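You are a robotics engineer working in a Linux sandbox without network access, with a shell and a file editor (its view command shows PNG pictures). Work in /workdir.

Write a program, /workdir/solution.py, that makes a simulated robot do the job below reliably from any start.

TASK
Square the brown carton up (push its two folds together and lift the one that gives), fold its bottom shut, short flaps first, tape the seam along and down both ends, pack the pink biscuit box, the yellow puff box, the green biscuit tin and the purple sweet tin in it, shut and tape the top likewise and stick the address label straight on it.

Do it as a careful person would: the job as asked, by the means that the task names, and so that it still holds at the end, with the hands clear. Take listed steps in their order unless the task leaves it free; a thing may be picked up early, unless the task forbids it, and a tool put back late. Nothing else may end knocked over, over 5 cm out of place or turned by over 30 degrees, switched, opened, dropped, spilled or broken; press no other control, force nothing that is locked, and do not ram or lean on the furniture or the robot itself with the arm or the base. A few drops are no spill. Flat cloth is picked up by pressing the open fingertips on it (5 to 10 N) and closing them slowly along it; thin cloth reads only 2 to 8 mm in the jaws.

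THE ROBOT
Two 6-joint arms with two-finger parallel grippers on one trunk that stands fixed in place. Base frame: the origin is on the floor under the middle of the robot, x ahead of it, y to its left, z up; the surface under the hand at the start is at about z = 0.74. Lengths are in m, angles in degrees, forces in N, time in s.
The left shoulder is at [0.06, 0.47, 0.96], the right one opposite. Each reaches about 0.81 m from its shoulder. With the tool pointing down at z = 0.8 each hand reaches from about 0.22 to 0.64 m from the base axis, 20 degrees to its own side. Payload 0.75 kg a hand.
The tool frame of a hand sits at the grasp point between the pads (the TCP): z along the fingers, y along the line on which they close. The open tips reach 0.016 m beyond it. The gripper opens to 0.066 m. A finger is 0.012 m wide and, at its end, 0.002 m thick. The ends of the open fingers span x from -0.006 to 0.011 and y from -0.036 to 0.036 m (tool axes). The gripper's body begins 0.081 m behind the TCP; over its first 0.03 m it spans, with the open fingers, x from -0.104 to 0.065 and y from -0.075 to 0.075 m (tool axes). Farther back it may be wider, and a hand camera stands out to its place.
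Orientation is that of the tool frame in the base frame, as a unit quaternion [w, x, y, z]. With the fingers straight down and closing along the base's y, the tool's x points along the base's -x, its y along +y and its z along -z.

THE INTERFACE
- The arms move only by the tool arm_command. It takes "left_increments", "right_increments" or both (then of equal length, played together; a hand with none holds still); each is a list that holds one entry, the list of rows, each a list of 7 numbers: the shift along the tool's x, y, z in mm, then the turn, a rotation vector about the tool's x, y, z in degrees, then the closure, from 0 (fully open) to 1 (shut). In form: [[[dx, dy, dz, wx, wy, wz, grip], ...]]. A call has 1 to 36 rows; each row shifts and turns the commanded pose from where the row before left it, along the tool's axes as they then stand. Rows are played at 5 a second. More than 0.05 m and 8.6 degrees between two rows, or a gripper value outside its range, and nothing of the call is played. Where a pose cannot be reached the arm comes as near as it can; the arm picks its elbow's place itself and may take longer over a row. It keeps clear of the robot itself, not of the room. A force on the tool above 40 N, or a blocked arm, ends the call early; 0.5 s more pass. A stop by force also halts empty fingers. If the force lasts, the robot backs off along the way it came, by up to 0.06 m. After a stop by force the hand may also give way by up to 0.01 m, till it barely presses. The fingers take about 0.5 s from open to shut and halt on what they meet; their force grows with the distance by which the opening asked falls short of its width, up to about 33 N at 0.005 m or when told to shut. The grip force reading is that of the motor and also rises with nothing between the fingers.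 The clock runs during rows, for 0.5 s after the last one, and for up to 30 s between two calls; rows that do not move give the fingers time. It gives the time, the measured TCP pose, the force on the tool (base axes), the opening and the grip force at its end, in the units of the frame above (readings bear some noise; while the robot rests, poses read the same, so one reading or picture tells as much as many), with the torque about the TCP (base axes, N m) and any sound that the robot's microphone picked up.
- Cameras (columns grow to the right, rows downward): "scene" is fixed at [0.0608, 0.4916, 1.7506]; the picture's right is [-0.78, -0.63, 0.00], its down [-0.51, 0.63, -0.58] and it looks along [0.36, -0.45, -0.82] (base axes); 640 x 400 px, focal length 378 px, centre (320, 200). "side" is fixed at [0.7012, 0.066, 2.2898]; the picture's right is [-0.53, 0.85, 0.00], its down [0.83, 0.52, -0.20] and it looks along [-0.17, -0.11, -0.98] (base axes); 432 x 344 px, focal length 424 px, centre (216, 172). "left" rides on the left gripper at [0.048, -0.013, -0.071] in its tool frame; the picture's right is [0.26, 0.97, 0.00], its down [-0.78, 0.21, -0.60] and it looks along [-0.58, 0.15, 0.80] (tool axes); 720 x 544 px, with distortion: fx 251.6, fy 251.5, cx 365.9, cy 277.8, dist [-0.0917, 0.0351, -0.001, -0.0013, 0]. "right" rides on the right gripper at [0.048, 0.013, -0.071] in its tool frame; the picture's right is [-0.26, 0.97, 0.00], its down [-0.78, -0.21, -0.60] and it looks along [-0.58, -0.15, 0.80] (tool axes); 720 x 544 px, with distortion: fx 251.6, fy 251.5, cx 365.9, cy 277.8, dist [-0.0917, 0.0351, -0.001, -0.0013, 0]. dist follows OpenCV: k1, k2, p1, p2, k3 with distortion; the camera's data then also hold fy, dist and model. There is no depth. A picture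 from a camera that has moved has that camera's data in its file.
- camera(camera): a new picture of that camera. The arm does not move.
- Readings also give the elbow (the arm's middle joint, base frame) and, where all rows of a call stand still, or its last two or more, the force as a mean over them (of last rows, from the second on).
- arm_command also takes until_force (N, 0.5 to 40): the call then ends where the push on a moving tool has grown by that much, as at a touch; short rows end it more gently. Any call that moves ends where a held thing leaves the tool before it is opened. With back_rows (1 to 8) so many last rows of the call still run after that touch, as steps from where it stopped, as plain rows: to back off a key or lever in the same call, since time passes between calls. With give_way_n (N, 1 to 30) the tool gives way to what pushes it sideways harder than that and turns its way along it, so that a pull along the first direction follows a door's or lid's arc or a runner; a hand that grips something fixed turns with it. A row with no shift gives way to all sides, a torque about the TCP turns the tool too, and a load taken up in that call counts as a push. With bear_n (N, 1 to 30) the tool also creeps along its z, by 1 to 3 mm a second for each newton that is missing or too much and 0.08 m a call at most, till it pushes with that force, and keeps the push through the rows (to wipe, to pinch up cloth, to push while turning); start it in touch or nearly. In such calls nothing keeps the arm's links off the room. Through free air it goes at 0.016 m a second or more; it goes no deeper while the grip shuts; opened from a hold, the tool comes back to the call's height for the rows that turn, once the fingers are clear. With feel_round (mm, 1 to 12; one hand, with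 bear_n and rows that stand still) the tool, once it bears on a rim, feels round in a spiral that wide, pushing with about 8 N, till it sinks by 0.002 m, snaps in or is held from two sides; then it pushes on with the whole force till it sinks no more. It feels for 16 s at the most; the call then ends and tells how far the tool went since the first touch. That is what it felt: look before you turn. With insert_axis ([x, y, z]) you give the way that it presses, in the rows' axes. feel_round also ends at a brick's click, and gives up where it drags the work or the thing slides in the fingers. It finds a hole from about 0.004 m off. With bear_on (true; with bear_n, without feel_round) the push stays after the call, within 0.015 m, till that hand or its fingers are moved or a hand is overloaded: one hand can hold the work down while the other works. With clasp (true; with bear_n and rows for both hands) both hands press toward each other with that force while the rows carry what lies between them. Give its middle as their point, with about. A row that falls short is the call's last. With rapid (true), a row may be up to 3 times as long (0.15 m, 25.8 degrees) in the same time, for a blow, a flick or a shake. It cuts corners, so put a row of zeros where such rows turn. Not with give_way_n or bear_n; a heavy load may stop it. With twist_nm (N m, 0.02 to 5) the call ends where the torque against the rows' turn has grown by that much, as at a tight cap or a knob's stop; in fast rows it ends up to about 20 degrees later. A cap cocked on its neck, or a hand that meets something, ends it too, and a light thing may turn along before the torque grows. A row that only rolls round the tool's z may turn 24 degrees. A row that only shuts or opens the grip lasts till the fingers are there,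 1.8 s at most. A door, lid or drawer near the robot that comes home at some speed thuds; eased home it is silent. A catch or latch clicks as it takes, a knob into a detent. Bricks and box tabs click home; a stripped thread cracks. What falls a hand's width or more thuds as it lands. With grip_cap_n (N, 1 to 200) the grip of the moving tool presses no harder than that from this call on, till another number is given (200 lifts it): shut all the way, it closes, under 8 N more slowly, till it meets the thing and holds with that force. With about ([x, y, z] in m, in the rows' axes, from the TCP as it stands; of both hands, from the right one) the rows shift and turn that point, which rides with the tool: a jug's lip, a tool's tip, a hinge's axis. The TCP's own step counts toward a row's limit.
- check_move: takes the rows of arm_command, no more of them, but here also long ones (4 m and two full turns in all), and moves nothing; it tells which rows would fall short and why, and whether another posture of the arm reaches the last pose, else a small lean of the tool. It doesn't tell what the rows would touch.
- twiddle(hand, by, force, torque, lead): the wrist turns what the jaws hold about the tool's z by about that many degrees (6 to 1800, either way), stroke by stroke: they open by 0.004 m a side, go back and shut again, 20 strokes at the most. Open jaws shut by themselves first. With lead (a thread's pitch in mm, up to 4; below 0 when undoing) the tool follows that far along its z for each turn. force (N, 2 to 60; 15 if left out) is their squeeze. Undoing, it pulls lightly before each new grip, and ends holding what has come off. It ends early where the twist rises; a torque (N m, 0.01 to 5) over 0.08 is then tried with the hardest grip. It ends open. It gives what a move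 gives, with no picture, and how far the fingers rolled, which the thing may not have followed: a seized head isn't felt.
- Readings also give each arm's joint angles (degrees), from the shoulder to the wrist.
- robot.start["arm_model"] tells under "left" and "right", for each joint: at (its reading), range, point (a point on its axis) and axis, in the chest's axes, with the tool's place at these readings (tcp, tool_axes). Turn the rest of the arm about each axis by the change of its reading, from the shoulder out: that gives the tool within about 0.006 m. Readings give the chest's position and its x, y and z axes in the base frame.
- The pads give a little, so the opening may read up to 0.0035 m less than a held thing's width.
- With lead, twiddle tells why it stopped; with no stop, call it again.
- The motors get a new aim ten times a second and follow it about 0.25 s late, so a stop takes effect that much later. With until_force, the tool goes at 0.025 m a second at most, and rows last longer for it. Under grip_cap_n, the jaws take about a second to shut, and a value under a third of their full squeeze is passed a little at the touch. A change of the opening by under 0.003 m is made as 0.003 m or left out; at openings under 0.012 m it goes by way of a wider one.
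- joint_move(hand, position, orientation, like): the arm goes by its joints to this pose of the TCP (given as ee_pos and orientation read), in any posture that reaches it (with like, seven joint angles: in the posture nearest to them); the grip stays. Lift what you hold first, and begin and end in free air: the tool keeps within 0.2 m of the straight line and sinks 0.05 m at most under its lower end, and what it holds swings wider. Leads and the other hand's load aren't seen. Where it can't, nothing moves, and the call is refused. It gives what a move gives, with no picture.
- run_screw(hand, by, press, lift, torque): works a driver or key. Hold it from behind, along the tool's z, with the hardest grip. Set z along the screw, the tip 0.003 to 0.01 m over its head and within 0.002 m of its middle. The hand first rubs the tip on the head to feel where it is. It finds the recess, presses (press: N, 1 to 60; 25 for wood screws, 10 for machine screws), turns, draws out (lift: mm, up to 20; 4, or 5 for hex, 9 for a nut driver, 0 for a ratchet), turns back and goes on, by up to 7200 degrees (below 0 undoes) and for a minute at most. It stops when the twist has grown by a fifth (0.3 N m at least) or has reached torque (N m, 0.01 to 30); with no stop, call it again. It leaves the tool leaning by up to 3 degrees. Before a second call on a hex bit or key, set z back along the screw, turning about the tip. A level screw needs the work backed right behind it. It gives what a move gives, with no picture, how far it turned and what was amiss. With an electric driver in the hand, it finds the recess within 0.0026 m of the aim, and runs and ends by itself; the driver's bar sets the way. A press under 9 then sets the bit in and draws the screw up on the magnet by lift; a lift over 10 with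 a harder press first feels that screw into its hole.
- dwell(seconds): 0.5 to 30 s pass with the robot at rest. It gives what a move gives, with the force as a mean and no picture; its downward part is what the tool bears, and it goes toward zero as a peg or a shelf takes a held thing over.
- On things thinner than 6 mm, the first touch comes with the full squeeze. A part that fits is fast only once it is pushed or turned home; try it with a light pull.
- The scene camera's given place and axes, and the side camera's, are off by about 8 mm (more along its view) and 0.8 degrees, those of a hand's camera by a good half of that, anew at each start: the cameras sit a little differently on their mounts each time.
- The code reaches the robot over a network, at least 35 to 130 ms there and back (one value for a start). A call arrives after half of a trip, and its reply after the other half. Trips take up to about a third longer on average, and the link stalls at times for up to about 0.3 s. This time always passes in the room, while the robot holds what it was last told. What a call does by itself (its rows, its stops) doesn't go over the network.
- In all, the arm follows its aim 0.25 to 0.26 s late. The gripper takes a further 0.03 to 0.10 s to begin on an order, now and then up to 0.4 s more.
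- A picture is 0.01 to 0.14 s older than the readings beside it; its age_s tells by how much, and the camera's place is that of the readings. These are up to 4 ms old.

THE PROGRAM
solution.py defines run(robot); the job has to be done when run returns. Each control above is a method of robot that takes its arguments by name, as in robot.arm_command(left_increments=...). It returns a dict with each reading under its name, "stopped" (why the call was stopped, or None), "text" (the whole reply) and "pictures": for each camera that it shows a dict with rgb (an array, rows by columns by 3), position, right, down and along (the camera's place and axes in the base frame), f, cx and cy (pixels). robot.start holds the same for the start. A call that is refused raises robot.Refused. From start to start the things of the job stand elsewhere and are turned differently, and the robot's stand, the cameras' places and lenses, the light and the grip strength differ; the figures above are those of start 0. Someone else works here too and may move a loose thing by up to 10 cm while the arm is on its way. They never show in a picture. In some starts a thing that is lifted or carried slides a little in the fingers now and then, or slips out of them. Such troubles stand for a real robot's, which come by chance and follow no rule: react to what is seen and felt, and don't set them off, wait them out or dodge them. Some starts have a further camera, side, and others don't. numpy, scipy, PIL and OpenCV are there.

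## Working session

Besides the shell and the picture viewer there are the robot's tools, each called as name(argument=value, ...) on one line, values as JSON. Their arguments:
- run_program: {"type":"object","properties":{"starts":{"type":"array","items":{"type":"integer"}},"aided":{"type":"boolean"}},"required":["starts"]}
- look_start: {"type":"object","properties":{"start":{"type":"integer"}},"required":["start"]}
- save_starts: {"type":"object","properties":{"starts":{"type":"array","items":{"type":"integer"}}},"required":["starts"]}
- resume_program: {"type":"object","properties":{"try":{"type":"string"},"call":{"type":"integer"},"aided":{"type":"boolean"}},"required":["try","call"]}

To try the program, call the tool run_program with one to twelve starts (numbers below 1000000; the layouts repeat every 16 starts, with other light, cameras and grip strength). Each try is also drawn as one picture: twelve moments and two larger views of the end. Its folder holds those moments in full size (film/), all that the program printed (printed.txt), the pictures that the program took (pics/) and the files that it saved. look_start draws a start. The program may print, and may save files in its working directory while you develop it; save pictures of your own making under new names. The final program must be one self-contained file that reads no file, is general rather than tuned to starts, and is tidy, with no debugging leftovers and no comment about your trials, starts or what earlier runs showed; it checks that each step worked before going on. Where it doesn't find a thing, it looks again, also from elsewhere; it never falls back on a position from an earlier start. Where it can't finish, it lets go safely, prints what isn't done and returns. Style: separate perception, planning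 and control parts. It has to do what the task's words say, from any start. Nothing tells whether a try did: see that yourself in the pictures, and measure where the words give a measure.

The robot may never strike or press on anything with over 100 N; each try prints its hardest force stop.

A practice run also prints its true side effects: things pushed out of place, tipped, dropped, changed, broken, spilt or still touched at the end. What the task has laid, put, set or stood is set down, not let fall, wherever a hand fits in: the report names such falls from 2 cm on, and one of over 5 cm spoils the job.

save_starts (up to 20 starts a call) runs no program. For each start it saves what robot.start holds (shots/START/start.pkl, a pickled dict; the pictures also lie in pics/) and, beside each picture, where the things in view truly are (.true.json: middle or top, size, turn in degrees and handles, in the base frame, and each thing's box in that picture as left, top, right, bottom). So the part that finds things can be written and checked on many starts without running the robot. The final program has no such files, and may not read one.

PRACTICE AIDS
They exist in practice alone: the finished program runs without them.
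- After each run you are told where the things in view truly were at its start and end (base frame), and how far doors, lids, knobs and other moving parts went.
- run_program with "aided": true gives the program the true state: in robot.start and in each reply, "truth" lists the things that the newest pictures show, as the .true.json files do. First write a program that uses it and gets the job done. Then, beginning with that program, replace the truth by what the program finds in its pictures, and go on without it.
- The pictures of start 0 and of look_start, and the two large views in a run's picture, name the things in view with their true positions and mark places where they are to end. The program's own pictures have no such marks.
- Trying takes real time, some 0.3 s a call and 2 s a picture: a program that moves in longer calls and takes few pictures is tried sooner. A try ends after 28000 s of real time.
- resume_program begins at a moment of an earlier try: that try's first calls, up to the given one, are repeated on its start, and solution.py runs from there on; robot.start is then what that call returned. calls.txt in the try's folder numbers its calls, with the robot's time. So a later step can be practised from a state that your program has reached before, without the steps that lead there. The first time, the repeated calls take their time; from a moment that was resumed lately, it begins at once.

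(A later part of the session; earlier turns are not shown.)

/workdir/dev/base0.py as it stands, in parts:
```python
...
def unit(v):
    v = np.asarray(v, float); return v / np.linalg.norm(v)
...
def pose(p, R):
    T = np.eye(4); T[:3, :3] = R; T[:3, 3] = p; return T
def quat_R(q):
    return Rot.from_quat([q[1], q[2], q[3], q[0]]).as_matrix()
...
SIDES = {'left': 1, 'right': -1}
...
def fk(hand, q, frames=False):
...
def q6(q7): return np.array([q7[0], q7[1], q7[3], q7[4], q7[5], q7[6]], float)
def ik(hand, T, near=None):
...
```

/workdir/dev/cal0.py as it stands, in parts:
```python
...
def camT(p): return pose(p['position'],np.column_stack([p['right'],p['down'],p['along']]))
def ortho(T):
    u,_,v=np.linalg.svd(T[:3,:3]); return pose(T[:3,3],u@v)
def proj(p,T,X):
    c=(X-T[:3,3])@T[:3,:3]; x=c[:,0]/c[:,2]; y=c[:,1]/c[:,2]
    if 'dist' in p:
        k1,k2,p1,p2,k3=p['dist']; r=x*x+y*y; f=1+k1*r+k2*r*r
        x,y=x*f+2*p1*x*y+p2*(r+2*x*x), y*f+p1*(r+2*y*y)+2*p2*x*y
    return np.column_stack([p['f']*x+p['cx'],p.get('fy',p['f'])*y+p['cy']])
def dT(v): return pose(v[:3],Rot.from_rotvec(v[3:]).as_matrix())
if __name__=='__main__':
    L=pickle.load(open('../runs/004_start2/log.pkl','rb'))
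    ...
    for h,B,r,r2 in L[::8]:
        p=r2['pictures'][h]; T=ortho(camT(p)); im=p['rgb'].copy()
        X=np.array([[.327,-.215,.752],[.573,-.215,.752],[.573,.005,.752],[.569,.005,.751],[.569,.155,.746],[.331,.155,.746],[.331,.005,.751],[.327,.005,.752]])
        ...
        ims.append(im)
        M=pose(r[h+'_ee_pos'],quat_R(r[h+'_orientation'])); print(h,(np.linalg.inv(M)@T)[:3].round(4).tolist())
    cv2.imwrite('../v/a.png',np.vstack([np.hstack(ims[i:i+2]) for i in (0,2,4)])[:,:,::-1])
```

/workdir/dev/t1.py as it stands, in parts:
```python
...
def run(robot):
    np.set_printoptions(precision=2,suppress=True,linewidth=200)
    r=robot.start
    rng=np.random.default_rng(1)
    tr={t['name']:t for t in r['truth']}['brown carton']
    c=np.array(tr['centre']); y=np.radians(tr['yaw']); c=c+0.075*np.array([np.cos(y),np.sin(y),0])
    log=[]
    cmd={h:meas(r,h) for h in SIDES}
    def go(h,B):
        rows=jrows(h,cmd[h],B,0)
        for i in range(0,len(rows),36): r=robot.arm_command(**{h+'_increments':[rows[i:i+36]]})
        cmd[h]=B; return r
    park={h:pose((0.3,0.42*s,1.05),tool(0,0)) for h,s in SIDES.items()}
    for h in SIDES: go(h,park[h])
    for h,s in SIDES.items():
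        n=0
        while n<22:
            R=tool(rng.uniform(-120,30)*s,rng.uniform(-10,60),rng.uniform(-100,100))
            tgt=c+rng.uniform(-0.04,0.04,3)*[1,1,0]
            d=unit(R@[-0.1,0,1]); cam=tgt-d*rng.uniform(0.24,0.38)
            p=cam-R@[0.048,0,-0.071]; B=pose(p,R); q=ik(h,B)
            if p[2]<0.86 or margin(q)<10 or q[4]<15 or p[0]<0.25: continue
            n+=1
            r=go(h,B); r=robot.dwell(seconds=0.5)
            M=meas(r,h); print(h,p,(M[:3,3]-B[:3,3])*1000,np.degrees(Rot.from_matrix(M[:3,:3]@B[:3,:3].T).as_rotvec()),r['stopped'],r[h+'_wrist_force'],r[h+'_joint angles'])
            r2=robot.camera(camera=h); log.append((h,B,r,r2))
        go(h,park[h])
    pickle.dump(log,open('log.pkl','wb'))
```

View /workdir/v/a.png

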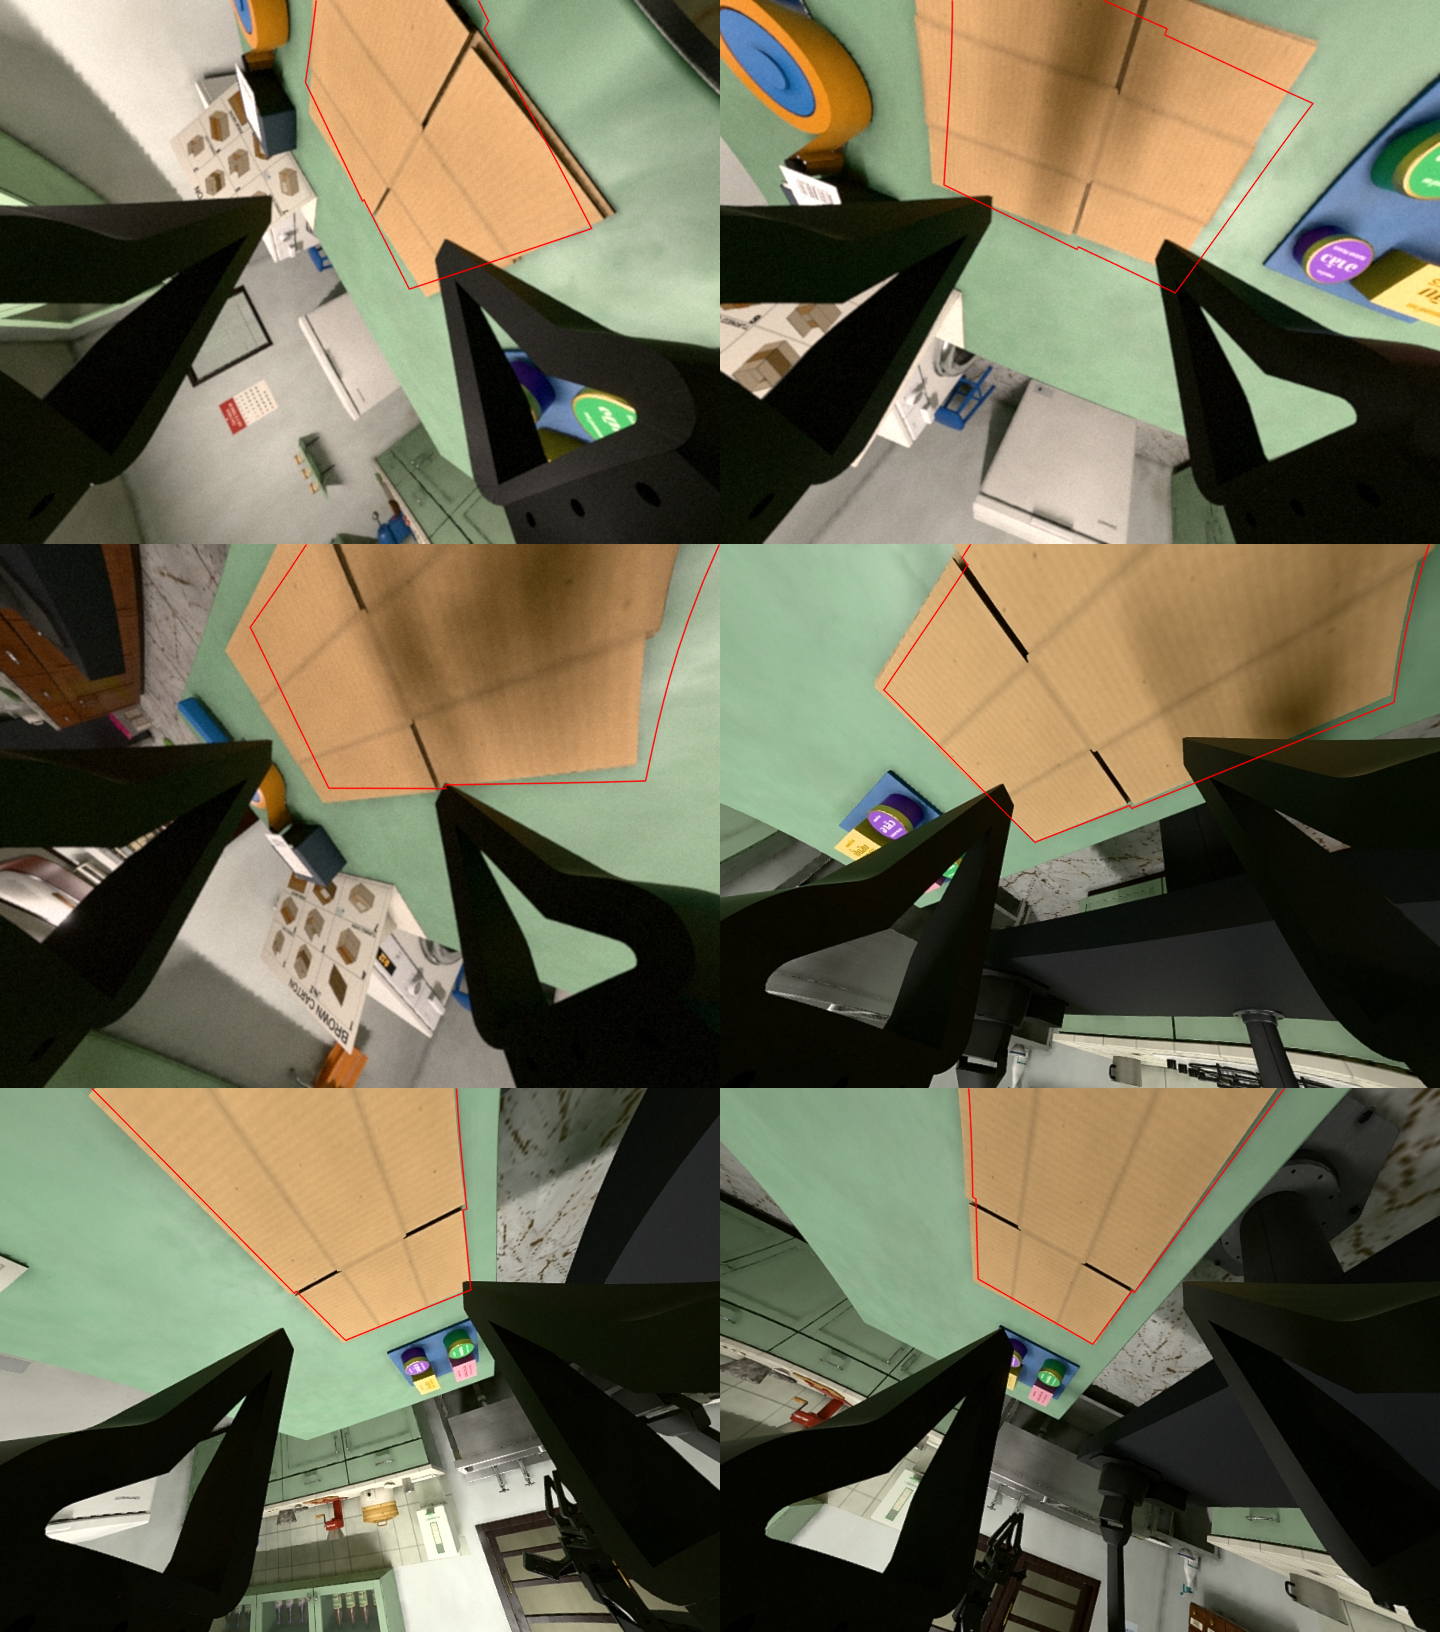

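```bash
cd /workdir/dev && cat > cal1.py <<'EOF'
from cal0 import *
import sys
def feat(rgb):
    f=cv2.GaussianBlur(rgb.astype(np.float32),(0,0),0.8); s=f.sum(2)
    return (f[...,0]-f[...,1])/(s+20), s/3
def model(c,cam,F=0.1235):
    # outline samples: point, tangent, outward normal
    x0,y0=c[0],c[1]; E=[]
    def add(a,b,n,zs):
        a=np.array(a);b=np.array(b);n=np.array(n,float); k=int(np.linalg.norm(b-a)/0.004)
        for t in np.linspace(0.04,0.96,k):
            p=a+(b-a)*t; p=np.array([x0+p[0],y0+p[1],0]); 
            z=zs[1]
            E.append((p+[0,0,z],np.r_[unit(b-a),0],np.r_[n,0]))
    for s in(1,-1):
        add((s*F,-0.257),(s*F,-0.043),(s,0),(0.7405,0.7528))
        if s*(cam[0]-x0)<0.0: add((s*(F-0.004),-0.037),(s*(F-0.004),0.107),(s,0),(0.7405,0.75)) if 0 else None
    return E
def edges(c):
    x0,y0=c[0],c[1]; E=[]
    def add(a,b,n,kind,grp):
        a=np.array(a)+[x0,y0,0];b=np.array(b)+[x0,y0,0]; k=int(np.linalg.norm(b-a)/0.004)
        for t in np.linspace(0.04,0.96,k): E.append((a+(b-a)*t,unit(b-a),np.array(n,float),kind,grp))
    for s in(1,-1):
        add((s*.1235,-.257,.7528),(s*.1235,-.043,.7528),(s,0,0),0,0)
        add((s*.1195,-.037,.7510),(s*.1195,.107,.7460),(s,0,0),0,1)
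        add((s*.049,-.257,.7528),(s*.049,-.043,.7528),(s,0,0),1,2)
        add((s*.045,-.037,.7510),(s*.045,.107,.7460),(s,0,0),1,3)
        add((s*.05,-.26,.7528),(s*.12,-.26,.7528),(0,-1,0),0,4)
        add((s*.05,.11,.7460),(s*.12,.11,.7460),(0,1,0),0,5)
        add((s*.05,-.04,.7520),(s*.12,-.04,.7520),(0,1,0),1,6)
    add((-.045,-.26,.7528),(.045,-.26,.7528),(0,-1,0),0,7)
    add((-.045,.11,.7460),(.045,.11,.7460),(0,1,0),0,8)
    return [np.array(a) for a in zip(*E)]
def match(p,T,E,ch,g,R,kinds):
    P,Tn,N,K,G=E
    u=proj(p,T,P); t=proj(p,T,P+Tn*1e-3)-u; t/=np.linalg.norm(t,axis=1)[:,None]; n=np.c_[t[:,1],-t[:,0]]
    n*=np.sign(((proj(p,T,P+N*1e-3)-u)*n).sum(1))[:,None]
    s=np.arange(-R-4,R+4.01,0.5); S=u[:,None]+s[None,:,None]*n[:,None]
    def samp(a): return np.mean([map_coordinates(a,[S[...,1]+k*t[:,1:],S[...,0]+k*t[:,:1]],order=1,cval=np.nan) for k in(-2,-1,0,1,2)],0)
    C=samp(ch);Gy=samp(g); lg=np.log(Gy+10)
    d=(C[:,6:-10]-C[:,10:-6])*4+(lg[:,6:-10]-lg[:,10:-6])*(1.0 if R<10 else 0)
    d=np.where((C[:,2:-14]>0.04)&(Gy[:,2:-14]>50),d,0)
    rid=(np.minimum(lg[:,:-16],lg[:,16:])-lg[:,8:-8])*6*((C[:,:-16]>0.04)&(C[:,16:]>0.04))
    sc=np.nan_to_num(np.where(K[:,None]==0,d,rid)); i=sc.argmax(1); ar=np.arange(len(i))
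    ok=(sc[ar,i]>0.25)&(i>0)&(i<sc.shape[1]-1)&np.isin(K,kinds)&(((P-T[:3,3])@T[:3,2])>0.05)
    ok&=~((K==0)&(np.nanmin(np.nan_to_num(Gy[:,-8:]),1)<25))
    j=np.clip(i,1,sc.shape[1]-2); a,b,cc=sc[ar,j-1],sc[ar,j],sc[ar,j+1]; off=s[8:-8][j]+0.25*(a-cc)/(a-2*b+cc-1e-9)
    return ok,u+off[:,None]*n,n
def fit(p,T0,c):
    ch,g=feat(p['rgb']); E=edges(c); v=np.zeros(6)
    for R in (45,30,18,10,6,4,3):
        T=T0@dT(v); ok,m,n=match(p,T,E,ch,g,R,[0] if R>8 else [0,1])
        f=lambda v:np.r_[((proj(p,T0@dT(v),E[0][ok])-m[ok])*n[ok]).sum(1),v[:3]/0.02*max(1,R/2),v[3:]/0.1]
        r=least_squares(f,v,loss='cauchy',f_scale=max(0.7,R/5)); v=r.x
    cov=np.linalg.inv(r.jac.T@r.jac)
    return T0@dT(v),ok,m,n,r.fun[:-6],np.sqrt(np.diag(cov))
if __name__=='__main__':
    out={}
    for st,c in[(2,(.45,.045)),(10,(.4497,.045)),(3,(.458,.082)),(12,(.4227,-.004))]:
        L=pickle.load(open(f'../runs/004_start{st}/log.pkl','rb')); out[st]=[]
        for h,B,r,r2 in L:
            p=r2['pictures'][h]; T0=ortho(camT(p)); T,ok,m,n,res,sd=fit(p,T0,c)
            out[st].append(dict(h=h,cmd=B,q=q6(r[h+'_joint angles']),T0=T0,T=T,ok=ok,m=m,n=n,sd=sd,c=c,res=res,p={k:v for k,v in p.items() if k!='rgb'},M=pose(r[h+'_ee_pos'],quat_R(r[h+'_orientation']))))
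            if st==2: print(h,ok.sum(),np.median(abs(res)).round(2),(T[:3,3]-T0[:3,3])*1000,np.degrees(Rot.from_matrix(T[:3,:3]@T0[:3,:3].T).as_rotvec()),sd[:3].max().round(4))
    pickle.dump(out,open('cal.pkl','wb'))
EOF
python3 cal1.py 2>&1 | grep -v Warn
```

```text
left 267 0.34 [ 2.9   5.39 -2.2 ] [ 2.26 -2.25 -7.18] 0.0007
left 304 0.27 [ 4.25  9.37 -8.45] [ 2.83 -2.55 -5.23] 0.0015
left 309 0.47 [ 6.75  3.44 -3.31] [ 3.58 -2.78 -4.02] 0.0012
left 329 0.45 [ -2.44 -11.2   -1.9 ] [ 3.   -3.08 -5.15] 0.0012
left 145 0.1 [ 71.8   53.59 -27.37] [ 1.39 16.36 -5.68] 0.0047
left 293 0.33 [ 3.1  -7.17 13.39] [ 2.99 -3.08 -4.32] 0.001
left 238 0.24 [-1.31 11.62 14.04] [ 1.13 -3.69 -5.14] 0.004
left 326 0.54 [-3.   -9.21 -2.89] [ 2.8  -3.19 -4.43] 0.0015
left 287 0.28 [13.44  7.61 -4.44] [ 2.48 -1.23 -3.67] 0.0017
left 413 0.31 [ 6.14 -5.87 -2.51] [ 3.09 -3.92 -5.67] 0.001
left 188 0.34 [ 1.85 -1.15 -4.24] [ 4.39 -2.9  -4.08] 0.0015
left 355 0.29 [ 3.5  -8.79 -2.74] [ 2.65 -3.49 -6.08] 0.0008
left 315 0.41 [ 6.03 -8.15  2.  ] [ 2.53 -3.75 -5.59] 0.0012
left 281 0.29 [ 1.39 -8.5  15.93] [ 2.92 -3.19 -4.54] 0.0011
left 316 0.4 [ 5.55 -0.27 -9.58] [ 2.56 -3.61 -3.7 ] 0.0011
left 306 0.32 [-1.08 -2.31 -1.64] [ 3.75 -2.96 -2.96] 0.0021
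left 316 0.31 [ -1.61  -0.9  -12.23] [ 3.1  -4.23 -4.24] 0.0007
left 450 0.42 [ -2.89   2.64 -19.57] [ 2.64 -2.64 -6.09] 0.0007
left 323 0.37 [ 1.14 -2.21  8.15] [ 2.57 -3.89 -5.86] 0.0009
left 348 0.47 [ -0.76   6.81 -11.2 ] [ 3.17 -4.35 -4.66] 0.0017
left 200 0.28 [3.38 4.95 9.39] [ 1.88 -3.81 -7.1 ] 0.0048
left 382 0.29 [ 5.14 -7.41 -5.98] [ 2.69 -3.27 -5.56] 0.0009
right 353 0.4 [2.29 7.56 3.47] [ 0.67  1.42 -0.35] 0.001
right 357 0.26 [11.1  -9.03 -4.64] [ 0.01  2.86 -0.6 ] 0.0016
right 244 0.45 [-7.65 12.98  1.48] [-2.64 -0.46  0.13] 0.0009
right 292 0.36 [ 14.55 -10.92  -0.78] [ 0.76  3.52 -0.19] 0.0006
right 360 0.39 [11.65  5.08  2.79] [1.18 1.5  0.47] 0.001
right 186 0.23 [14.75  5.72 -4.17] [-1.22  2.42 -1.  ] 0.0026
right 326 0.34 [ 11.51 -13.61  -1.9 ] [-0.72  1.68 -1.34] 0.0014
right 275 0.41 [15.79  2.14  5.92] [-0.36 -0.53 -3.1 ] 0.001
right 389 0.45 [13.02  2.51  2.89] [-1.49  2.64 -1.88] 0.0013
right 280 0.39 [  9.7  -11.94  -0.  ] [-0.71  1.57 -1.94] 0.0012
right 387 0.34 [10.78  2.87 -0.91] [-0.02  2.48  0.02] 0.0012
right 385 0.28 [12.9   7.6   5.73] [ 1.4   1.07 -0.2 ] 0.0009
right 416 0.41 [ 7.07  3.43 -3.34] [-0.93  1.73 -1.47] 0.0015
right 282 0.41 [15.56 12.62 -5.05] [-2.76  1.22 -4.13] 0.0014
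right 277 0.37 [14.43 -4.47  6.88] [-0.9   1.18 -2.58] 0.0005
right 383 0.35 [13.24 -2.64 -1.21] [-0.45  2.72 -0.73] 0.0011
right 333 0.39 [11.46  3.03  0.21] [-0.36  2.66 -0.18] 0.0012
right 268 0.27 [16.18 -5.6   1.62] [-0.46  3.08 -0.83] 0.0007
right 380 0.43 [ 5.    4.91 -1.82] [-0.49  1.99 -0.73] 0.0016
right 289 0.34 [10.45 -9.78 -6.06] [-0.47  1.51 -1.53] 0.0012
right 387 0.36 [ 9.64  2.95 -1.12] [-1.04  2.06 -1.37] 0.0015
right 425 0.54 [12.36 -9.2  -2.11] [0.83 2.93 0.04] 0.0014
```

```bash
cd /workdir/dev && cat > cal2.py <<'EOF'
from cal1 import *
D=pickle.load(open('cal.pkl','rb'))
def mount(h):
    s=SIDES[h]; return ortho(pose([0.048,-0.0133*s,-0.0707],[[0.256*s,-0.776,-0.5763],[0.9666,0.2063*s,0.152*s],[0.001*s,-0.596,0.803]]))
def torques(h,q):
    (p0,p1,p2,p3),(R1,R2,R3,R4,R5,R6)=fk(h,q,True); s=SIDES[h]
    m=[(0.8,(p0+p1)/2+R2@[0,0,.05],1),(0.7,(p1+p2)/2,2),(0.75,p2+R6@[-0.01,0,0.09],5)]
    ax=[-s*R1[:,2],R2[:,1],R3[:,1],-s*R4[:,2],R5[:,1],-s*R6[:,2]]; pt=[p0,p0,p1,p2,p2,p2]
    return np.array([sum(np.cross(c-pt[j],[0,0,-9.81*mm])@ax[j] for mm,c,k in m if k>=j) for j in range(6)])
def pred(h,d,x):
    q=d['qq']; t=d['tau']
    qq=q+x['off']+x['k']*t+x['b']*np.tanh(t/0.05)+x['dir']*d['sg']+x['gain']*np.radians(q)
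    p0=np.array([0.06,0.47*SIDES[h],0.96])
    B=pose(p0,np.eye(3))@dT(np.r_[x['base'][:3]/1000,np.radians(x['base'][3:])])@pose(-p0,np.eye(3))
    return B@fk(h,qq)@mount(h)@dT(np.r_[x['cam'][:3]/1000,np.radians(x['cam'][3:])])
names=['off','k','b','dir','gain','base','cam']
def run(st,h,use,show=False):
    ds=[d for d in D[st] if d['h']==h]; prev=None
    for d in ds:
        d['qq']=ik(h,d['T0']@np.linalg.inv(mount(h)),d['q']); d['tau']=torques(h,d['qq'])
        d['sg']=np.sign(d['qq']-prev) if prev is not None else np.zeros(6); prev=d['qq']
    ds=[d for d in ds if d['sd'][:3].max()<0.003 and d['ok'].sum()>200]
    def un(v):
        x={n:np.zeros(6) for n in names}
        for i,n in enumerate(use): x[n]=v[6*i:6*i+6]
        return x
    pri=dict(off=[5]*6,k=[1,1,1,5,5,1],b=[2]*6,dir=[1]*6,gain=[2]*6,base=[5,5,5,1,1,1],cam=[5,5,5,1,1,1])
    def f(v):
        x=un(v); r=[]
        for d in ds:
            E=np.linalg.inv(d['T'])@pred(h,d,x); e=Rot.from_matrix(E[:3,:3]).as_rotvec()
            r+=list((E[:3,:3]@[0,0,.3]+E[:3,3]-[0,0,.3])*1000/1.5)+list(np.degrees(e)/0.4)
        return np.r_[r,v/np.concatenate([pri[n] for n in use])]
    r=least_squares(f,np.zeros(6*len(use)),loss='soft_l1'); R=r.fun[:6*len(ds)].reshape(-1,6)*[1.5,1.5,1.5,.4,.4,.4]
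    print(st,h,use,'med',np.median(abs(R),0),'max',abs(R).max(0))
    if show:
        for n in use: print('   ',n,un(r.x)[n])
if __name__=='__main__':
  for st in D:
    for h in SIDES:
        run(st,h,['off','cam'],0); run(st,h,['off','cam','k'],1); run(st,h,['off','cam','k','b','dir','gain','base'],st==2)
EOF
python3 cal2.py
```

```text
2 left ['off', 'cam'] med [0.38 0.93 1.38 0.55 0.25 0.24] max [2.03 4.44 7.27 2.53 0.9  0.5 ]
2 left ['off', 'cam', 'k'] med [0.25 0.83 1.34 0.51 0.22 0.15] max [2.79 4.91 6.16 2.59 0.72 0.48]
    off [ 1.33  1.1  -0.59 -4.19  0.18 -2.58]
    cam [ 3.12  2.85  3.82 -0.24  0.03  0.03]
    k [ 0.   -0.08  0.03  0.35 -0.06  0.21]
2 left ['off', 'cam', 'k', 'b', 'dir', 'gain', 'base'] med [0.32 0.47 1.25 0.48 0.16 0.11] max [1.19 1.91 6.14 1.92 0.63 0.3 ]
    off [ 0.71  1.19  0.28 -4.47  0.18 -2.84]
    cam [ 2.01  3.03  4.13 -0.09  0.19  0.19]
    k [-0.   -0.17  0.12  0.18  0.33 -0.02]
    b [-0.    0.19  0.04 -0.09 -0.05 -0.16]
    dir [-0.04 -0.05 -0.01  0.04 -0.    0.01]
    gain [ 0.61  0.45 -0.33 -0.43 -0.06  0.09]
    base [ 2.68 -2.01 -1.81 -1.    0.21 -0.03]
2 right ['off', 'cam'] med [0.65 0.55 0.56 0.31 0.23 0.23] max [3.77 2.48 6.52 2.28 2.21 0.63]
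2 right ['off', 'cam', 'k'] med [0.38 0.43 0.73 0.25 0.23 0.13] max [2.36 1.63 5.99 2.28 1.96 0.61]
    off [-0.91  0.75 -0.33  1.18  1.98 -0.3 ]
    cam [-2.6   5.91  6.86  0.99  0.01  0.08]
    k [-0.    0.03 -0.28 -0.74 -0.16 -0.05]
2 right ['off', 'cam', 'k', 'b', 'dir', 'gain', 'base'] med [0.39 0.36 0.31 0.22 0.21 0.15] max [1.58 2.4  3.96 2.7  2.15 0.49]
    off [-0.47  1.01  0.38  1.17  1.66 -0.15]
    cam [-2.31  6.59  4.52  0.77 -0.1   0.  ]
    k [-0.   -0.27  0.17 -0.32 -0.48 -0.01]
    b [-0.    0.16  0.06  0.1  -0.07 -0.44]
    dir [-0.02 -0.01  0.01  0.04  0.01  0.01]
    gain [-0.12  1.55 -0.37  0.25 -0.23  0.21]
    base [ 7.57  2.68 -0.23  0.15  0.15 -0.02]
numpy/_core/fromnumeric.py:3860: RuntimeWarning: Mean of empty slice.
  return _methods._mean(a, axis=axis, dtype=dtype,
numpy/_core/_methods.py:136: RuntimeWarning: invalid value encountered in divide
  ret = um.true_divide(
Traceback (most recent call last):
  File "/workdir/dev/cal2.py", line 41, in <module>
    run(st,h,['off','cam'],0); run(st,h,['off','cam','k'],1); run(st,h,['off','cam','k','b','dir','gain','base'],st==2)
    ~~~^^^^^^^^^^^^^^^^^^^^^^
  File "/workdir/dev/cal2.py", line 35, in run
    print(st,h,use,'med',np.median(abs(R),0),'max',abs(R).max(0))
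                                                   ~~~~~~~~~~^^^
ValueError: zero-size array to reduction operation maximum which has no identity
```

```bash
cd /workdir/dev && cat > cal3.py <<'EOF'
from cal2 import *
import warnings; warnings.simplefilter('ignore')
import cal1
def feat2(rgb):
    ch,g=feat(rgb); v=ch[:220][g[:220]>60]; lo,hi=np.percentile(v,[10,90]); return ch,g,lo,hi
if __name__=='__main__':
  for st,c in[(2,(.45,.045)),(10,(.4497,.045)),(3,(.458,.082)),(12,(.4227,-.004))]:
    L=pickle.load(open(f'../runs/004_start{st}/log.pkl','rb')); E=edges(c)
    for h in SIDES:
        ds=[]
        for hh,B,r,r2 in L:
            if hh!=h: continue
            p=r2['pictures'][h]; T0=ortho(camT(p)); ch,g,lo,hi=feat2(p['rgb']); qq=ik(h,T0@np.linalg.inv(mount(h)),q6(r[h+'_joint angles']))
            ds.append(dict(p=p,ch=ch,g=g,lo=lo,hi=hi,qq=qq,tau=torques(h,qq),sg=np.zeros(6)))
        lo=np.median([d['lo'] for d in ds]);hi=np.median([d['hi'] for d in ds])
        for d in ds: d['ch']=(d['ch']-lo)/(hi-lo)*0.25-0.11
        use=['off','cam','k','b']; v=np.zeros(24+9+1)
        pri=np.r_[[4]*6,5,5,5,.6,.6,.6,[1,1,1,3,3,1],[1]*6,[2]*9,1]
        def un(v):
            x={n:np.zeros(6) for n in names}
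            for i,n in enumerate(use): x[n]=v[6*i:6*i+6]
            return x
        def P(v): return E[0]+E[2]*v[24:33][E[4]][:,None]/1000
        def pp(d,v): return dict(d['p'],f=d['p']['f']*(1+v[33]/100),fy=d['p']['fy']*(1+v[33]/100))
        for R in (45,30,18,10,6,4):
            for d in ds: d['m']=match(pp(d,v),pred(h,d,un(v)),[P(v)]+E[1:],d['ch'],d['g'],R,[0] if R>8 else [0,1])
            def f(v):
                x=un(v);r=[]
                for d in ds:
                    ok,m,n=d['m']; r.append(((proj(pp(d,v),pred(h,d,x),P(v)[ok])-m[ok])*n[ok]).sum(1)/max(1,R/4))
                return np.r_[np.concatenate(r),3*v/pri*np.r_[np.ones(12),np.ones(22)*(1 if R<8 else 30)]]
            r=least_squares(f,v,loss='soft_l1',max_nfev=8); v=r.x
        print(st,h,'lo,hi',round(lo,3),round(hi,3),'n',len(r.fun),'med px',np.percentile(abs(r.fun),[50,90]),'f',v[33].round(2),'dims',v[24:33])
        print('   ',*[f'{n} {un(v)[n]}' for n in use])
EOF
python3 cal3.py
```

```text
2 left lo,hi -0.057 0.105 n 7575 med px [0.27 0.84] f -0.12 dims [ 1.44  2.86 -0.63 -0.49 -1.93 -1.74  0.49  0.4   1.82]
    off [ 1.36  0.45 -0.21 -4.33  0.06 -2.65] cam [ 2.86  2.88  3.28 -0.21  0.06  0.06] k [-0.   -0.04  0.01  0.15  0.07  0.07] b [-0.    0.03 -0.01  0.03 -0.01 -0.07]
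2 right lo,hi -0.071 0.083 n 7709 med px [0.29 0.89] f -0.38 dims [ 1.28  3.4  -0.57 -0.33 -0.69 -2.21 -0.88  2.48 -0.02]
    off [-0.95  0.46 -0.37  1.15  1.74 -0.18] cam [-2.67  3.84  7.05  0.62  0.    0.02] k [ 0.   -0.04 -0.05 -0.23 -0.1  -0.03] b [ 0.    0.03 -0.02 -0.   -0.02 -0.01]
10 left lo,hi -0.123 0.028 n 8191 med px [0.24 0.79] f 0.05 dims [ 1.19  2.58 -0.61 -0.5  -0.4  -4.02 -1.91  2.01 -0.43]
    off [-0.2   0.55 -0.52  0.5   1.27 -1.45] cam [ 2.83 -0.41 -4.53 -0.22  0.09  0.07] k [ 0.   -0.03 -0.02 -0.14  0.21 -0.03] b [-0.    0.03 -0.03  0.07 -0.07 -0.13]
10 right lo,hi -0.087 0.068 n 7693 med px [0.3  0.98] f -0.34 dims [ 1.61  3.82 -0.52 -0.27  1.46 -3.49 -2.7   4.63 -1.23]
    off [ 0.27  0.48 -0.3  -2.11  1.61  2.41] cam [-0.81  1.75 -2.23 -0.35  0.05  0.08] k [ 0.   -0.03 -0.07 -0.02  0.09  0.  ] b [ 0.    0.03 -0.02  0.03  0.02 -0.05]
3 left lo,hi -0.065 0.086 n 7275 med px [0.35 1.02] f 0.23 dims [ 1.63  3.22 -0.5  -0.45 -2.2  -1.11  0.77  0.46  2.54]
    off [-1.39  0.39  0.06  2.05  2.11  3.27] cam [ 1.14 -2.98 -2.39  0.15 -0.3  -0.36] k [-0.   -0.04 -0.08 -0.45  0.17 -0.04] b [-0.    0.02  0.    0.1  -0.08 -0.25]
3 right lo,hi -0.064 0.082 n 7091 med px [0.46 1.32] f -0.58 dims [ 0.8   3.94 -0.98 -0.61 -3.98  2.32  2.26 -0.45  4.67]
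    off [ 0.48 -1.78  1.64  0.51 -2.81  1.27] cam [-1.94 -1.37  6.63 -0.41 -0.    0.04] k [ 0.    0.11 -0.14  0.46  0.33  0.03] b [-0.   -0.07  0.07  0.03  0.01  0.08]
12 left lo,hi -0.067 0.088 n 7932 med px [0.29 0.9 ] f -0.07 dims [ 1.73  3.19 -0.52 -0.45 -3.09  0.47  2.23 -0.69  4.32]
    off [ 0.34  0.66 -0.1  -2.39  0.93  2.26] cam [ 1.72  0.63 -7.7   0.15  0.12  0.03] k [ 0.   -0.04 -0.02  0.04 -0.05 -0.03] b [ 0.    0.04 -0.01  0.04  0.01 -0.11]
12 right lo,hi -0.069 0.084 n 7626 med px [0.34 1.  ] f -0.46 dims [ 1.21  3.83 -0.57 -0.34 -0.12 -2.44 -1.47  3.16  0.2 ]
    off [-0.73 -0.04  0.4   0.25  0.97  1.9 ] cam [ 4.48  1.09 -7.99 -0.16 -0.1  -0.07] k [ 0.   -0.05 -0.03 -0.16 -0.23  0.02] b [ 0.   -0.    0.02  0.01  0.04 -0.08]
```

```bash
cd /workdir/dev && cat > fr.py <<'EOF'
from cal2 import *
rows={h:[] for h in SIDES}
for st in (2,10,3,12):
    L=pickle.load(open(f'../runs/004_start{st}/log.pkl','rb')); prev=None
    for h,B,r,r2 in L:
        qc=ik(h,B); qm=ik(h,ortho(camT(r2['pictures'][h]))@np.linalg.inv(mount(h)),qc); qm=q6(r[h+'_joint angles'])
        if prev is not None and prev[0]==h: rows[h].append((st,qm-qc,qc-prev[1],torques(h,qc)))
        prev=(h,qc)
for h in SIDES:
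  for st in (2,10,3,12):
    e,dq,t=[np.array([r[i] for r in rows[h] if r[0]==st]) for i in(1,2,3)]
    s=''
    for j in range(6):
        ok=abs(dq[:,j])>3
        A=np.c_[np.sign(dq[ok,j]),t[ok,j],np.ones(ok.sum())]; x=np.linalg.lstsq(A,e[ok,j],rcond=1e-6)[0]
        s+=f' | {x[0]:.2f} {x[1]:.2f} {x[2]:.2f} ~{np.std(A@x-e[ok,j]):.2f}'
    print(h,st,s)
e,dq,t=[np.array([r[i] for r in rows['right'] if r[0]==2]) for i in(1,2,3)]
print(np.c_[e[:,1],dq[:,1],t[:,1],e[:,2],dq[:,2],t[:,2]])
EOF
python3 fr.py
cat > t1.py <<'EOF'
def meas(r,h): return pose(r[h+'_ee_pos'], quat_R(r[h+'_orientation']))
def run(robot):
    f=open('log.txt','w')
    def P(tag,r): print(tag,r['clock'] if 'clock' in r else '',r.get('right_ee_pos'),r.get('right_wrist_force'),r.get('right_mean force'),r.get('right_width'),r.get('right_grip_force'),r['stopped'],[l for l in r['text'].split('\n') if not l.startswith(('left','right_','chest','clock','right j'))],file=f,flush=True); return r
    A=lambda rows,**k: robot.arm_command(right_increments=[rows],**k)
    P('jm',robot.joint_move(hand='right',position=[0.3,-0.27,0.80],orientation=[0,0,1,0]))
    P('z',A([[0,0,0,0,0,0,1]]*3))
    P('chk',robot.check_move(right_increments=[[[0,0,-1000,0,0,0,1]]]))
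    P('chk',robot.check_move(right_increments=[[[0,0,-10,0,0,0,1]]]))
    P('uf',A([[0,0,10,0,0,0,1]]*8,until_force=4))
    P('z',A([[0,0,0,0,0,0,1]]*3))
    P('up',A([[0,0,-20,0,0,0,1]]*2))
    P('dn',A([[0,0,20,0,0,0,1]]*1))
    P('dn',A([[0,0,15,0,0,0,1]]*1))
    for i in range(9): P('dn3',A([[0,0,3,0,0,0,1]]+[[0,0,0,0,0,0,1]]*2))
    P('up',A([[0,0,-20,0,0,0,1]]*3))
    P('bear',A([[0,0,0,0,0,0,1]]*10,bear_n=6))
    P('z',A([[0,0,0,0,0,0,1]]*3))
    P('up',A([[0,0,-20,0,0,0,1]]*2))
    for i in range(4): P('up1',A([[0,0,-3,0,0,0,1]]))
    for i in range(8): P('dn1',A([[0,0,3,0,0,0,1]]))
    P('up',A([[0,0,-20,0,0,0,1]]*3))
    for g in (0,0.25,0.5,0.75,0.9,1): P(f'g{g}',A([[0,0,0,0,0,0,g]]))
    P('far',A([[-40,0,0,0,0,0,1]]*1+[[0,0,-40,0,0,0,1]]*4+[[-40,0,0,0,0,0,1]]*9))
    P('back',A([[40,0,0,0,0,0,1]]*3))
EOF
cat base0.py t1.py > ../solution.py
```

```text
left 2  | -0.14 0.00 0.10 ~0.11 | -0.81 0.36 -1.58 ~0.20 | -0.25 -0.41 0.68 ~0.43 | -0.22 0.23 -0.46 ~0.32 | -0.04 0.53 0.38 ~0.31 | -0.41 7.56 0.13 ~0.39
left 10  | -0.14 0.00 0.11 ~0.10 | -0.78 0.32 -1.22 ~0.24 | -0.36 -0.43 0.86 ~0.39 | -0.30 0.42 -0.62 ~0.37 | -0.07 0.74 0.27 ~0.30 | -0.42 6.57 0.23 ~0.42
left 3  | -0.12 0.00 0.08 ~0.12 | -0.71 0.27 -1.04 ~0.24 | -0.22 -0.23 0.37 ~0.38 | -0.18 0.63 -0.28 ~0.40 | -0.16 0.47 0.33 ~0.27 | -0.26 4.77 0.16 ~0.41
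left 12  | -0.09 0.00 -0.14 ~0.18 | -0.83 0.30 -1.40 ~0.48 | -0.18 0.30 -1.43 ~1.05 | -0.20 0.29 -0.50 ~0.20 | 0.00 0.08 0.42 ~0.52 | -0.27 3.09 -0.09 ~0.36
right 2  | -0.03 0.00 -0.10 ~0.14 | -0.60 -0.05 0.58 ~0.31 | -0.40 0.48 -1.23 ~0.41 | 0.10 -0.21 0.35 ~0.31 | -0.24 -0.63 -0.01 ~0.31 | -0.09 -1.19 -0.24 ~0.37
right 10  | -0.08 0.00 -0.06 ~0.11 | -0.76 0.18 -0.75 ~0.17 | -0.27 0.22 -0.69 ~0.36 | -0.03 -0.55 0.44 ~0.25 | -0.11 -0.51 0.05 ~0.23 | -0.19 -4.54 -0.16 ~0.26
right 3  | -0.06 0.00 -0.09 ~0.14 | -0.83 0.26 -1.31 ~0.20 | -0.30 0.16 -0.71 ~0.33 | -0.01 -0.38 0.50 ~0.50 | -0.15 0.22 0.04 ~0.26 | -0.30 7.23 -0.48 ~0.50
right 12  | -0.06 0.00 -0.02 ~0.22 | -0.72 0.13 -0.61 ~0.28 | -0.46 0.36 -1.01 ~0.35 | 0.05 -1.01 0.11 ~0.29 | -0.27 -0.91 -0.05 ~0.23 | -0.04 -9.68 -0.08 ~0.32
[[  0.91  -2.33   6.35   0.65 -25.09   3.45]
 [ -0.16  23.78   8.03   0.15 -23.8    3.29]
 [  1.13 -23.99   6.06  -0.27  44.42   3.18]
 [  0.45  23.38   7.38  -0.21 -15.86   2.68]
 [ -0.79  15.34   8.86   1.86 -55.56   3.37]
 [  0.84 -29.23   6.79   0.39  44.77   3.09]
 [  0.81 -12.27   4.84  -0.3   59.59   2.21]
 [  0.79  -3.38   5.68   0.44 -31.24   3.37]
 [ -0.48  22.47   7.22   0.5  -24.46   3.  ]
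 [  1.29 -16.07   6.34  -0.08   4.58   3.43]
 [  1.28  -4.59   4.82  -0.56  46.58   2.34]
 [  0.6   -5.21   5.41   0.91 -31.97   3.43]
 [ -0.93  36.63   8.19   1.63 -41.72   3.26]
 [  0.8  -19.34   6.47  -0.08  48.91   2.91]
 [  0.79 -11.29   6.     0.83 -16.61   3.45]
 [  0.29   0.41   6.01  -0.07   6.     3.42]
 [ -0.51  12.6    7.1    0.77 -15.34   3.4 ]
 [  0.85 -25.56   4.72  -0.38  28.95   3.39]
 [ -0.37   9.72   5.28  -0.06   5.28   2.99]
 [  0.66  -8.32   4.93   0.82  -7.48   3.46]
 [ -0.33   2.79   4.94  -0.33   8.45   3.2 ]]
```

run_program(starts=[2])

```text
start 2: the program ran to its end; ended at 48 s after 43 calls; force stops 1, the hardest at 45 N; side effects: none; picture: runs/005_start2/film.png
truly, at the start (base frame, m): brown carton middle [0.45, 0.045, 0.742], turned -90.0 degrees; pink biscuit box middle [0.372, 0.39, 0.766], turned -90.0 degrees; brown carton inside top [0.407, 0.045, 0.818], turned -90.0 degrees; yellow puff box middle [0.468, 0.39, 0.766], turned -90.0 degrees; green biscuit tin middle [0.372, 0.282, 0.766], turned -90.0 degrees; purple sweet tin middle [0.468, 0.282, 0.766], turned -90.0 degrees; address label middle [0.654, -0.345, 0.815], turned -90.0 degrees; order board middle [0.42, 0.345, 0.744], turned -90.0 degrees; brown carton back bottom flap middle [0.363, -0.105, 0.751], turned to 0.0 degrees (shut 90.0, open 0.0); brown carton front bottom flap middle [0.363, 0.045, 0.742], turned to 0.0 degrees (shut 90.0, open 0.0); brown carton left bottom flap middle [0.367, 0.08, 0.748], turned to 0.0 degrees (shut 90.0, open 0.0); brown carton right bottom flap middle [0.367, -0.14, 0.744], turned to -0.0 degrees (shut 90.0, open 0.0); brown carton back wall middle [0.45, -0.105, 0.751], turned to 178.0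 degrees (shut 90.0, open 0.0); brown carton left wall middle [0.45, 0.08, 0.748], turned to 2.0 degrees (shut 90.0, open 0.0); brown carton right wall middle [0.45, -0.14, 0.744], turned to 2.0 degrees (shut 90.0, open 0.0); brown carton back top flap middle [0.536, -0.105, 0.751], turned to 0.0 degrees (shut 90.0, open 0.0)
truly, at the end (base frame, m): brown carton middle [0.45, 0.045, 0.742], turned -90.0 degrees; pink biscuit box middle [0.372, 0.39, 0.766], turned -90.0 degrees; brown carton inside top [0.407, 0.045, 0.818], turned -90.0 degrees; yellow puff box middle [0.468, 0.39, 0.766], turned -90.0 degrees; green biscuit tin middle [0.372, 0.282, 0.766], turned -90.0 degrees; purple sweet tin middle [0.468, 0.282, 0.766], turned -90.0 degrees; address label middle [0.654, -0.345, 0.815], turned -90.0 degrees; blue tape gun middle [0.46, -0.37, 0.769], turned 10.0 degrees; order board middle [0.42, 0.345, 0.744], turned -90.0 degrees; brown carton right wall middle [0.45, -0.14, 0.744], turned to 2.0 degrees (shut 90.0, open 0.0); brown carton right bottom flap middle [0.367, -0.14, 0.744], turned to -0.0 degrees (shut 90.0, open 0.0); brown carton back wall middle [0.45, -0.105, 0.751], turned to 178.0 degrees (shut 90.0, open 0.0); brown carton right top flap middle [0.532, -0.14, 0.744], turned to -0.0 degrees (shut 90.0, open 0.0); brown carton back bottom flap middle [0.363, -0.105, 0.751], turned to 0.0 degrees (shut 90.0, open 0.0); brown carton back top flap middle [0.536, -0.105, 0.751], turned to 0.0 degrees (shut 90.0, open 0.0); label feeder middle [0.68, -0.345, 0.777], turned -90.0 degrees
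truly, parts that move: brown carton back bottom flap turns from 90 (shut) to 0 (open) degrees: 0 at the start, 0 to 0 on the way, 0 at the end; brown carton front bottom flap turns from 90 (shut) to 0 (open) degrees: 0 at the start, 0 to 0 on the way, 0 at the end; brown carton left bottom flap turns from 90 (shut) to 0 (open) degrees: 0 at the start, 0 to 0 on the way, 0 at the end; brown carton right bottom flap turns from 90 (shut) to 0 (open) degrees: -0 at the start, -0 to -0 on the way, -0 at the end; brown carton back wall turns from 90 (shut) to 0 (open) degrees: 178 at the start, 178 to 178 on the way, 178 at the end; brown carton left wall turns from 90 (shut) to 0 (open) degrees: 2 at the start, 2 to 2 on the way, 2 at the end; brown carton right wall turns from 90 (shut) to 0 (open) degrees: 2 at the start, 2 to 2 on the way, 2 at the end; brown carton back top flap turns from 90 (shut) to 0 (open) degrees: 0 at the start, 0 to 0 on the way, 0 at the end
```

```bash
cd /workdir/runs; cat 005*/log.txt
```

```text
jm 2.8 [0.2974, -0.2715, 0.7937] [2.5, 2.6, -3.2] None 0.066 0.0 None []
z 4.4 [0.2972, -0.2716, 0.7937] [2.8, 2.5, -2.5] [1.77, 1.75, -2.71] 0.0 25.8 None []
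chk  None None None None None None ['right hand would fall short: row 1 (row 1: joint 5 at its end (1 is at the shoulder); short by 0.565 m and 0.0 degrees; no clear posture reaches the last pose from here)']
chk  None None None None None None ['every row is in reach']
uf 7.3 [0.2995, -0.2699, 0.756] [-0.5, 0.0, 2.6] None 0.0 25.5 stopped in row 6 (right hand): the force on the tool changed by as much as was asked; the commanded pose now lies on the row's line, as far along as the tool got ["stopped in row 6 (right hand): the force on the tool changed by as much as was asked; the commanded pose now lies on the row's line, as far along as the tool got"]
z 8.4 [0.2995, -0.2699, 0.7561] [-0.1, -0.9, 0.7] [-0.73, -0.14, 0.75] 0.0 25.7 None []
up 9.4 [0.2958, -0.273, 0.7897] [-0.5, -0.5, -3.1] None 0.0 25.9 None []
dn 10.2 [0.2995, -0.2699, 0.7775] [-0.7, -1.0, 1.1] None 0.0 25.9 None []
dn 10.9 [0.3004, -0.2694, 0.7634] [-0.1, 0.2, 0.1] None 0.0 25.8 None []
dn3 12.1 [0.3005, -0.2691, 0.7605] [-0.2, -1.0, 2.3] [-0.32, -0.1, 1.82] 0.0 25.4 None []
dn3 13.3 [0.3003, -0.2694, 0.7572] [0.4, 1.0, 2.1] [-0.29, -0.07, 2.02] 0.0 25.3 None []
dn3 14.5 [0.3004, -0.2694, 0.756] [-0.9, -1.6, 9.5] [-1.07, -1.26, 8.65] 0.0 26.1 None []
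dn3 15.6 [0.3005, -0.2694, 0.7558] [-4.6, -4.3, 23.6] [-5.06, -4.38, 22.23] 0.0 25.7 None []
dn3 16.8 [0.3006, -0.2695, 0.7557] [-9.6, -7.4, 34.8] [-9.29, -8.71, 33.63] 0.0 26.6 None []
dn3 17.8 [0.3001, -0.2709, 0.7561] [0.0, -0.5, 0.7] None 0.0 0.1 stopped in row 2 (right hand): the force on the tool passed its limit at 45 N (the readings are from after the stop); the commanded pose is now the measured one ['stops so far: 1, the hardest at 45 N', 'stopped in row 2 (right hand): the force on the tool passed its limit at 45 N (the readings are from after the stop); the commanded pose is now the measured one']
dn3 18.9 [0.301, -0.27, 0.7561] [-1.4, -3.2, 8.0] [-2.14, -2.52, 7.18] 0.0 0.1 None ['stops so far: 1, the hardest at 45 N']
dn3 20.1 [0.3011, -0.27, 0.756] [-5.4, -5.5, 21.8] [-5.78, -5.66, 20.94] 0.0 0.1 None ['stops so far: 1, the hardest at 45 N']
dn3 21.3 [0.3012, -0.2701, 0.7559] [-8.0, -8.1, 34.7] [-8.6, -8.58, 32.44] 0.0 0.1 None ['stops so far: 1, the hardest at 45 N']
up 22.4 [0.2962, -0.2733, 0.7997] [-0.1, -1.4, -2.8] None 0.0 0.0 None ['stops so far: 1, the hardest at 45 N']
bear 25.0 [0.3008, -0.2695, 0.7842] [0.6, -0.8, 1.7] [-0.58, -0.67, 0.79] 0.0 0.1 None ['stops so far: 1, the hardest at 45 N']
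z 26.2 [0.3008, -0.2695, 0.7841] [-0.9, 0.0, 1.9] [-0.34, -0.47, 1.61] 0.0 0.0 None ['stops so far: 1, the hardest at 45 N']
up 27.2 [0.2954, -0.2736, 0.8152] [0.3, 0.6, -3.3] None 0.0 0.1 None ['stops so far: 1, the hardest at 45 N']
up1 27.9 [0.295, -0.2739, 0.8188] [-1.2, -0.5, -3.5] None 0.0 0.0 None ['stops so far: 1, the hardest at 45 N']
up1 28.7 [0.2953, -0.2734, 0.8212] [-0.3, -0.5, -3.1] None 0.0 0.1 None ['stops so far: 1, the hardest at 45 N']
up1 29.5 [0.2955, -0.2734, 0.8246] [-0.2, -0.2, -3.5] None 0.0 0.1 None ['stops so far: 1, the hardest at 45 N']
up1 30.2 [0.2956, -0.2734, 0.8273] [-0.4, -0.1, -3.4] None 0.0 0.1 None ['stops so far: 1, the hardest at 45 N']
dn1 31.0 [0.2965, -0.2727, 0.8274] [-0.4, -0.4, -1.1] None 0.0 0.0 None ['stops so far: 1, the hardest at 45 N']
dn1 31.8 [0.2982, -0.2711, 0.8276] [0.7, -0.2, -0.1] None 0.0 0.1 None ['stops so far: 1, the hardest at 45 N']
dn1 32.6 [0.2995, -0.2702, 0.8268] [-1.1, 0.0, 1.1] None 0.0 0.0 None ['stops so far: 1, the hardest at 45 N']
dn1 33.3 [0.2999, -0.2698, 0.8243] [0.3, -0.3, 2.2] None 0.0 0.1 None ['stops so far: 1, the hardest at 45 N']
dn1 34.1 [0.3003, -0.2695, 0.8216] [-0.9, -1.2, 1.5] None 0.0 0.1 None ['stops so far: 1, the hardest at 45 N']
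dn1 34.9 [0.3011, -0.2686, 0.8188] [0.5, 0.0, 1.6] None 0.0 0.2 None ['stops so far: 1, the hardest at 45 N']
dn1 35.6 [0.3014, -0.2683, 0.8158] [0.1, -0.6, 2.0] None 0.0 0.0 None ['stops so far: 1, the hardest at 45 N']
dn1 36.4 [0.3013, -0.2682, 0.8124] [0.1, -0.3, 2.5] None 0.0 0.0 None ['stops so far: 1, the hardest at 45 N']
up 37.6 [0.2956, -0.273, 0.863] [-0.7, 0.1, -2.9] None 0.0 0.0 None ['stops so far: 1, the hardest at 45 N']
g0 38.8 [0.2962, -0.2726, 0.8639] [0.2, 1.0, -2.5] [0.43, 0.13, -2.9] 0.0657 0.1 None ['stops so far: 1, the hardest at 45 N']
g0.25 39.7 [0.2956, -0.2721, 0.8644] [-0.7, -0.2, -3.0] [-0.52, -0.24, -2.5] 0.0498 0.1 None ['stops so far: 1, the hardest at 45 N']
g0.5 40.7 [0.296, -0.2722, 0.8647] [-0.1, 0.2, -2.3] [-0.14, -0.42, -2.36] 0.0327 0.1 None ['stops so far: 1, the hardest at 45 N']
g0.75 41.5 [0.2964, -0.2721, 0.8647] [1.0, 0.2, -2.4] [-0.02, 0.3, -2.61] 0.0168 0.0 None ['stops so far: 1, the hardest at 45 N']
g0.9 42.5 [0.2967, -0.272, 0.8649] [0.9, -0.3, -2.2] [0.58, 0.1, -1.81] 0.0073 0.1 None ['stops so far: 1, the hardest at 45 N']
g1 43.4 [0.2966, -0.2716, 0.8651] [-0.6, 0.4, -1.6] [-0.01, 0.33, -2.2] 0.0 22.8 None ['stops so far: 1, the hardest at 45 N']
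far 46.3 [0.5624, -0.27, 1.0249] [-1.7, -0.5, 0.2] None 0.0 23.6 None ['right hand out of reach, approached as far as the arm can: row 11 (row 11: the arm is stretched; short by 0.016 m and 0.0 degrees)', 'stops so far: 1, the hardest at 45 N']
back 47.7 [0.4459, -0.2691, 1.0219] [6.3, 3.3, 1.5] None 0.0 22.8 None ['stops so far: 1, the hardest at 45 N']
```

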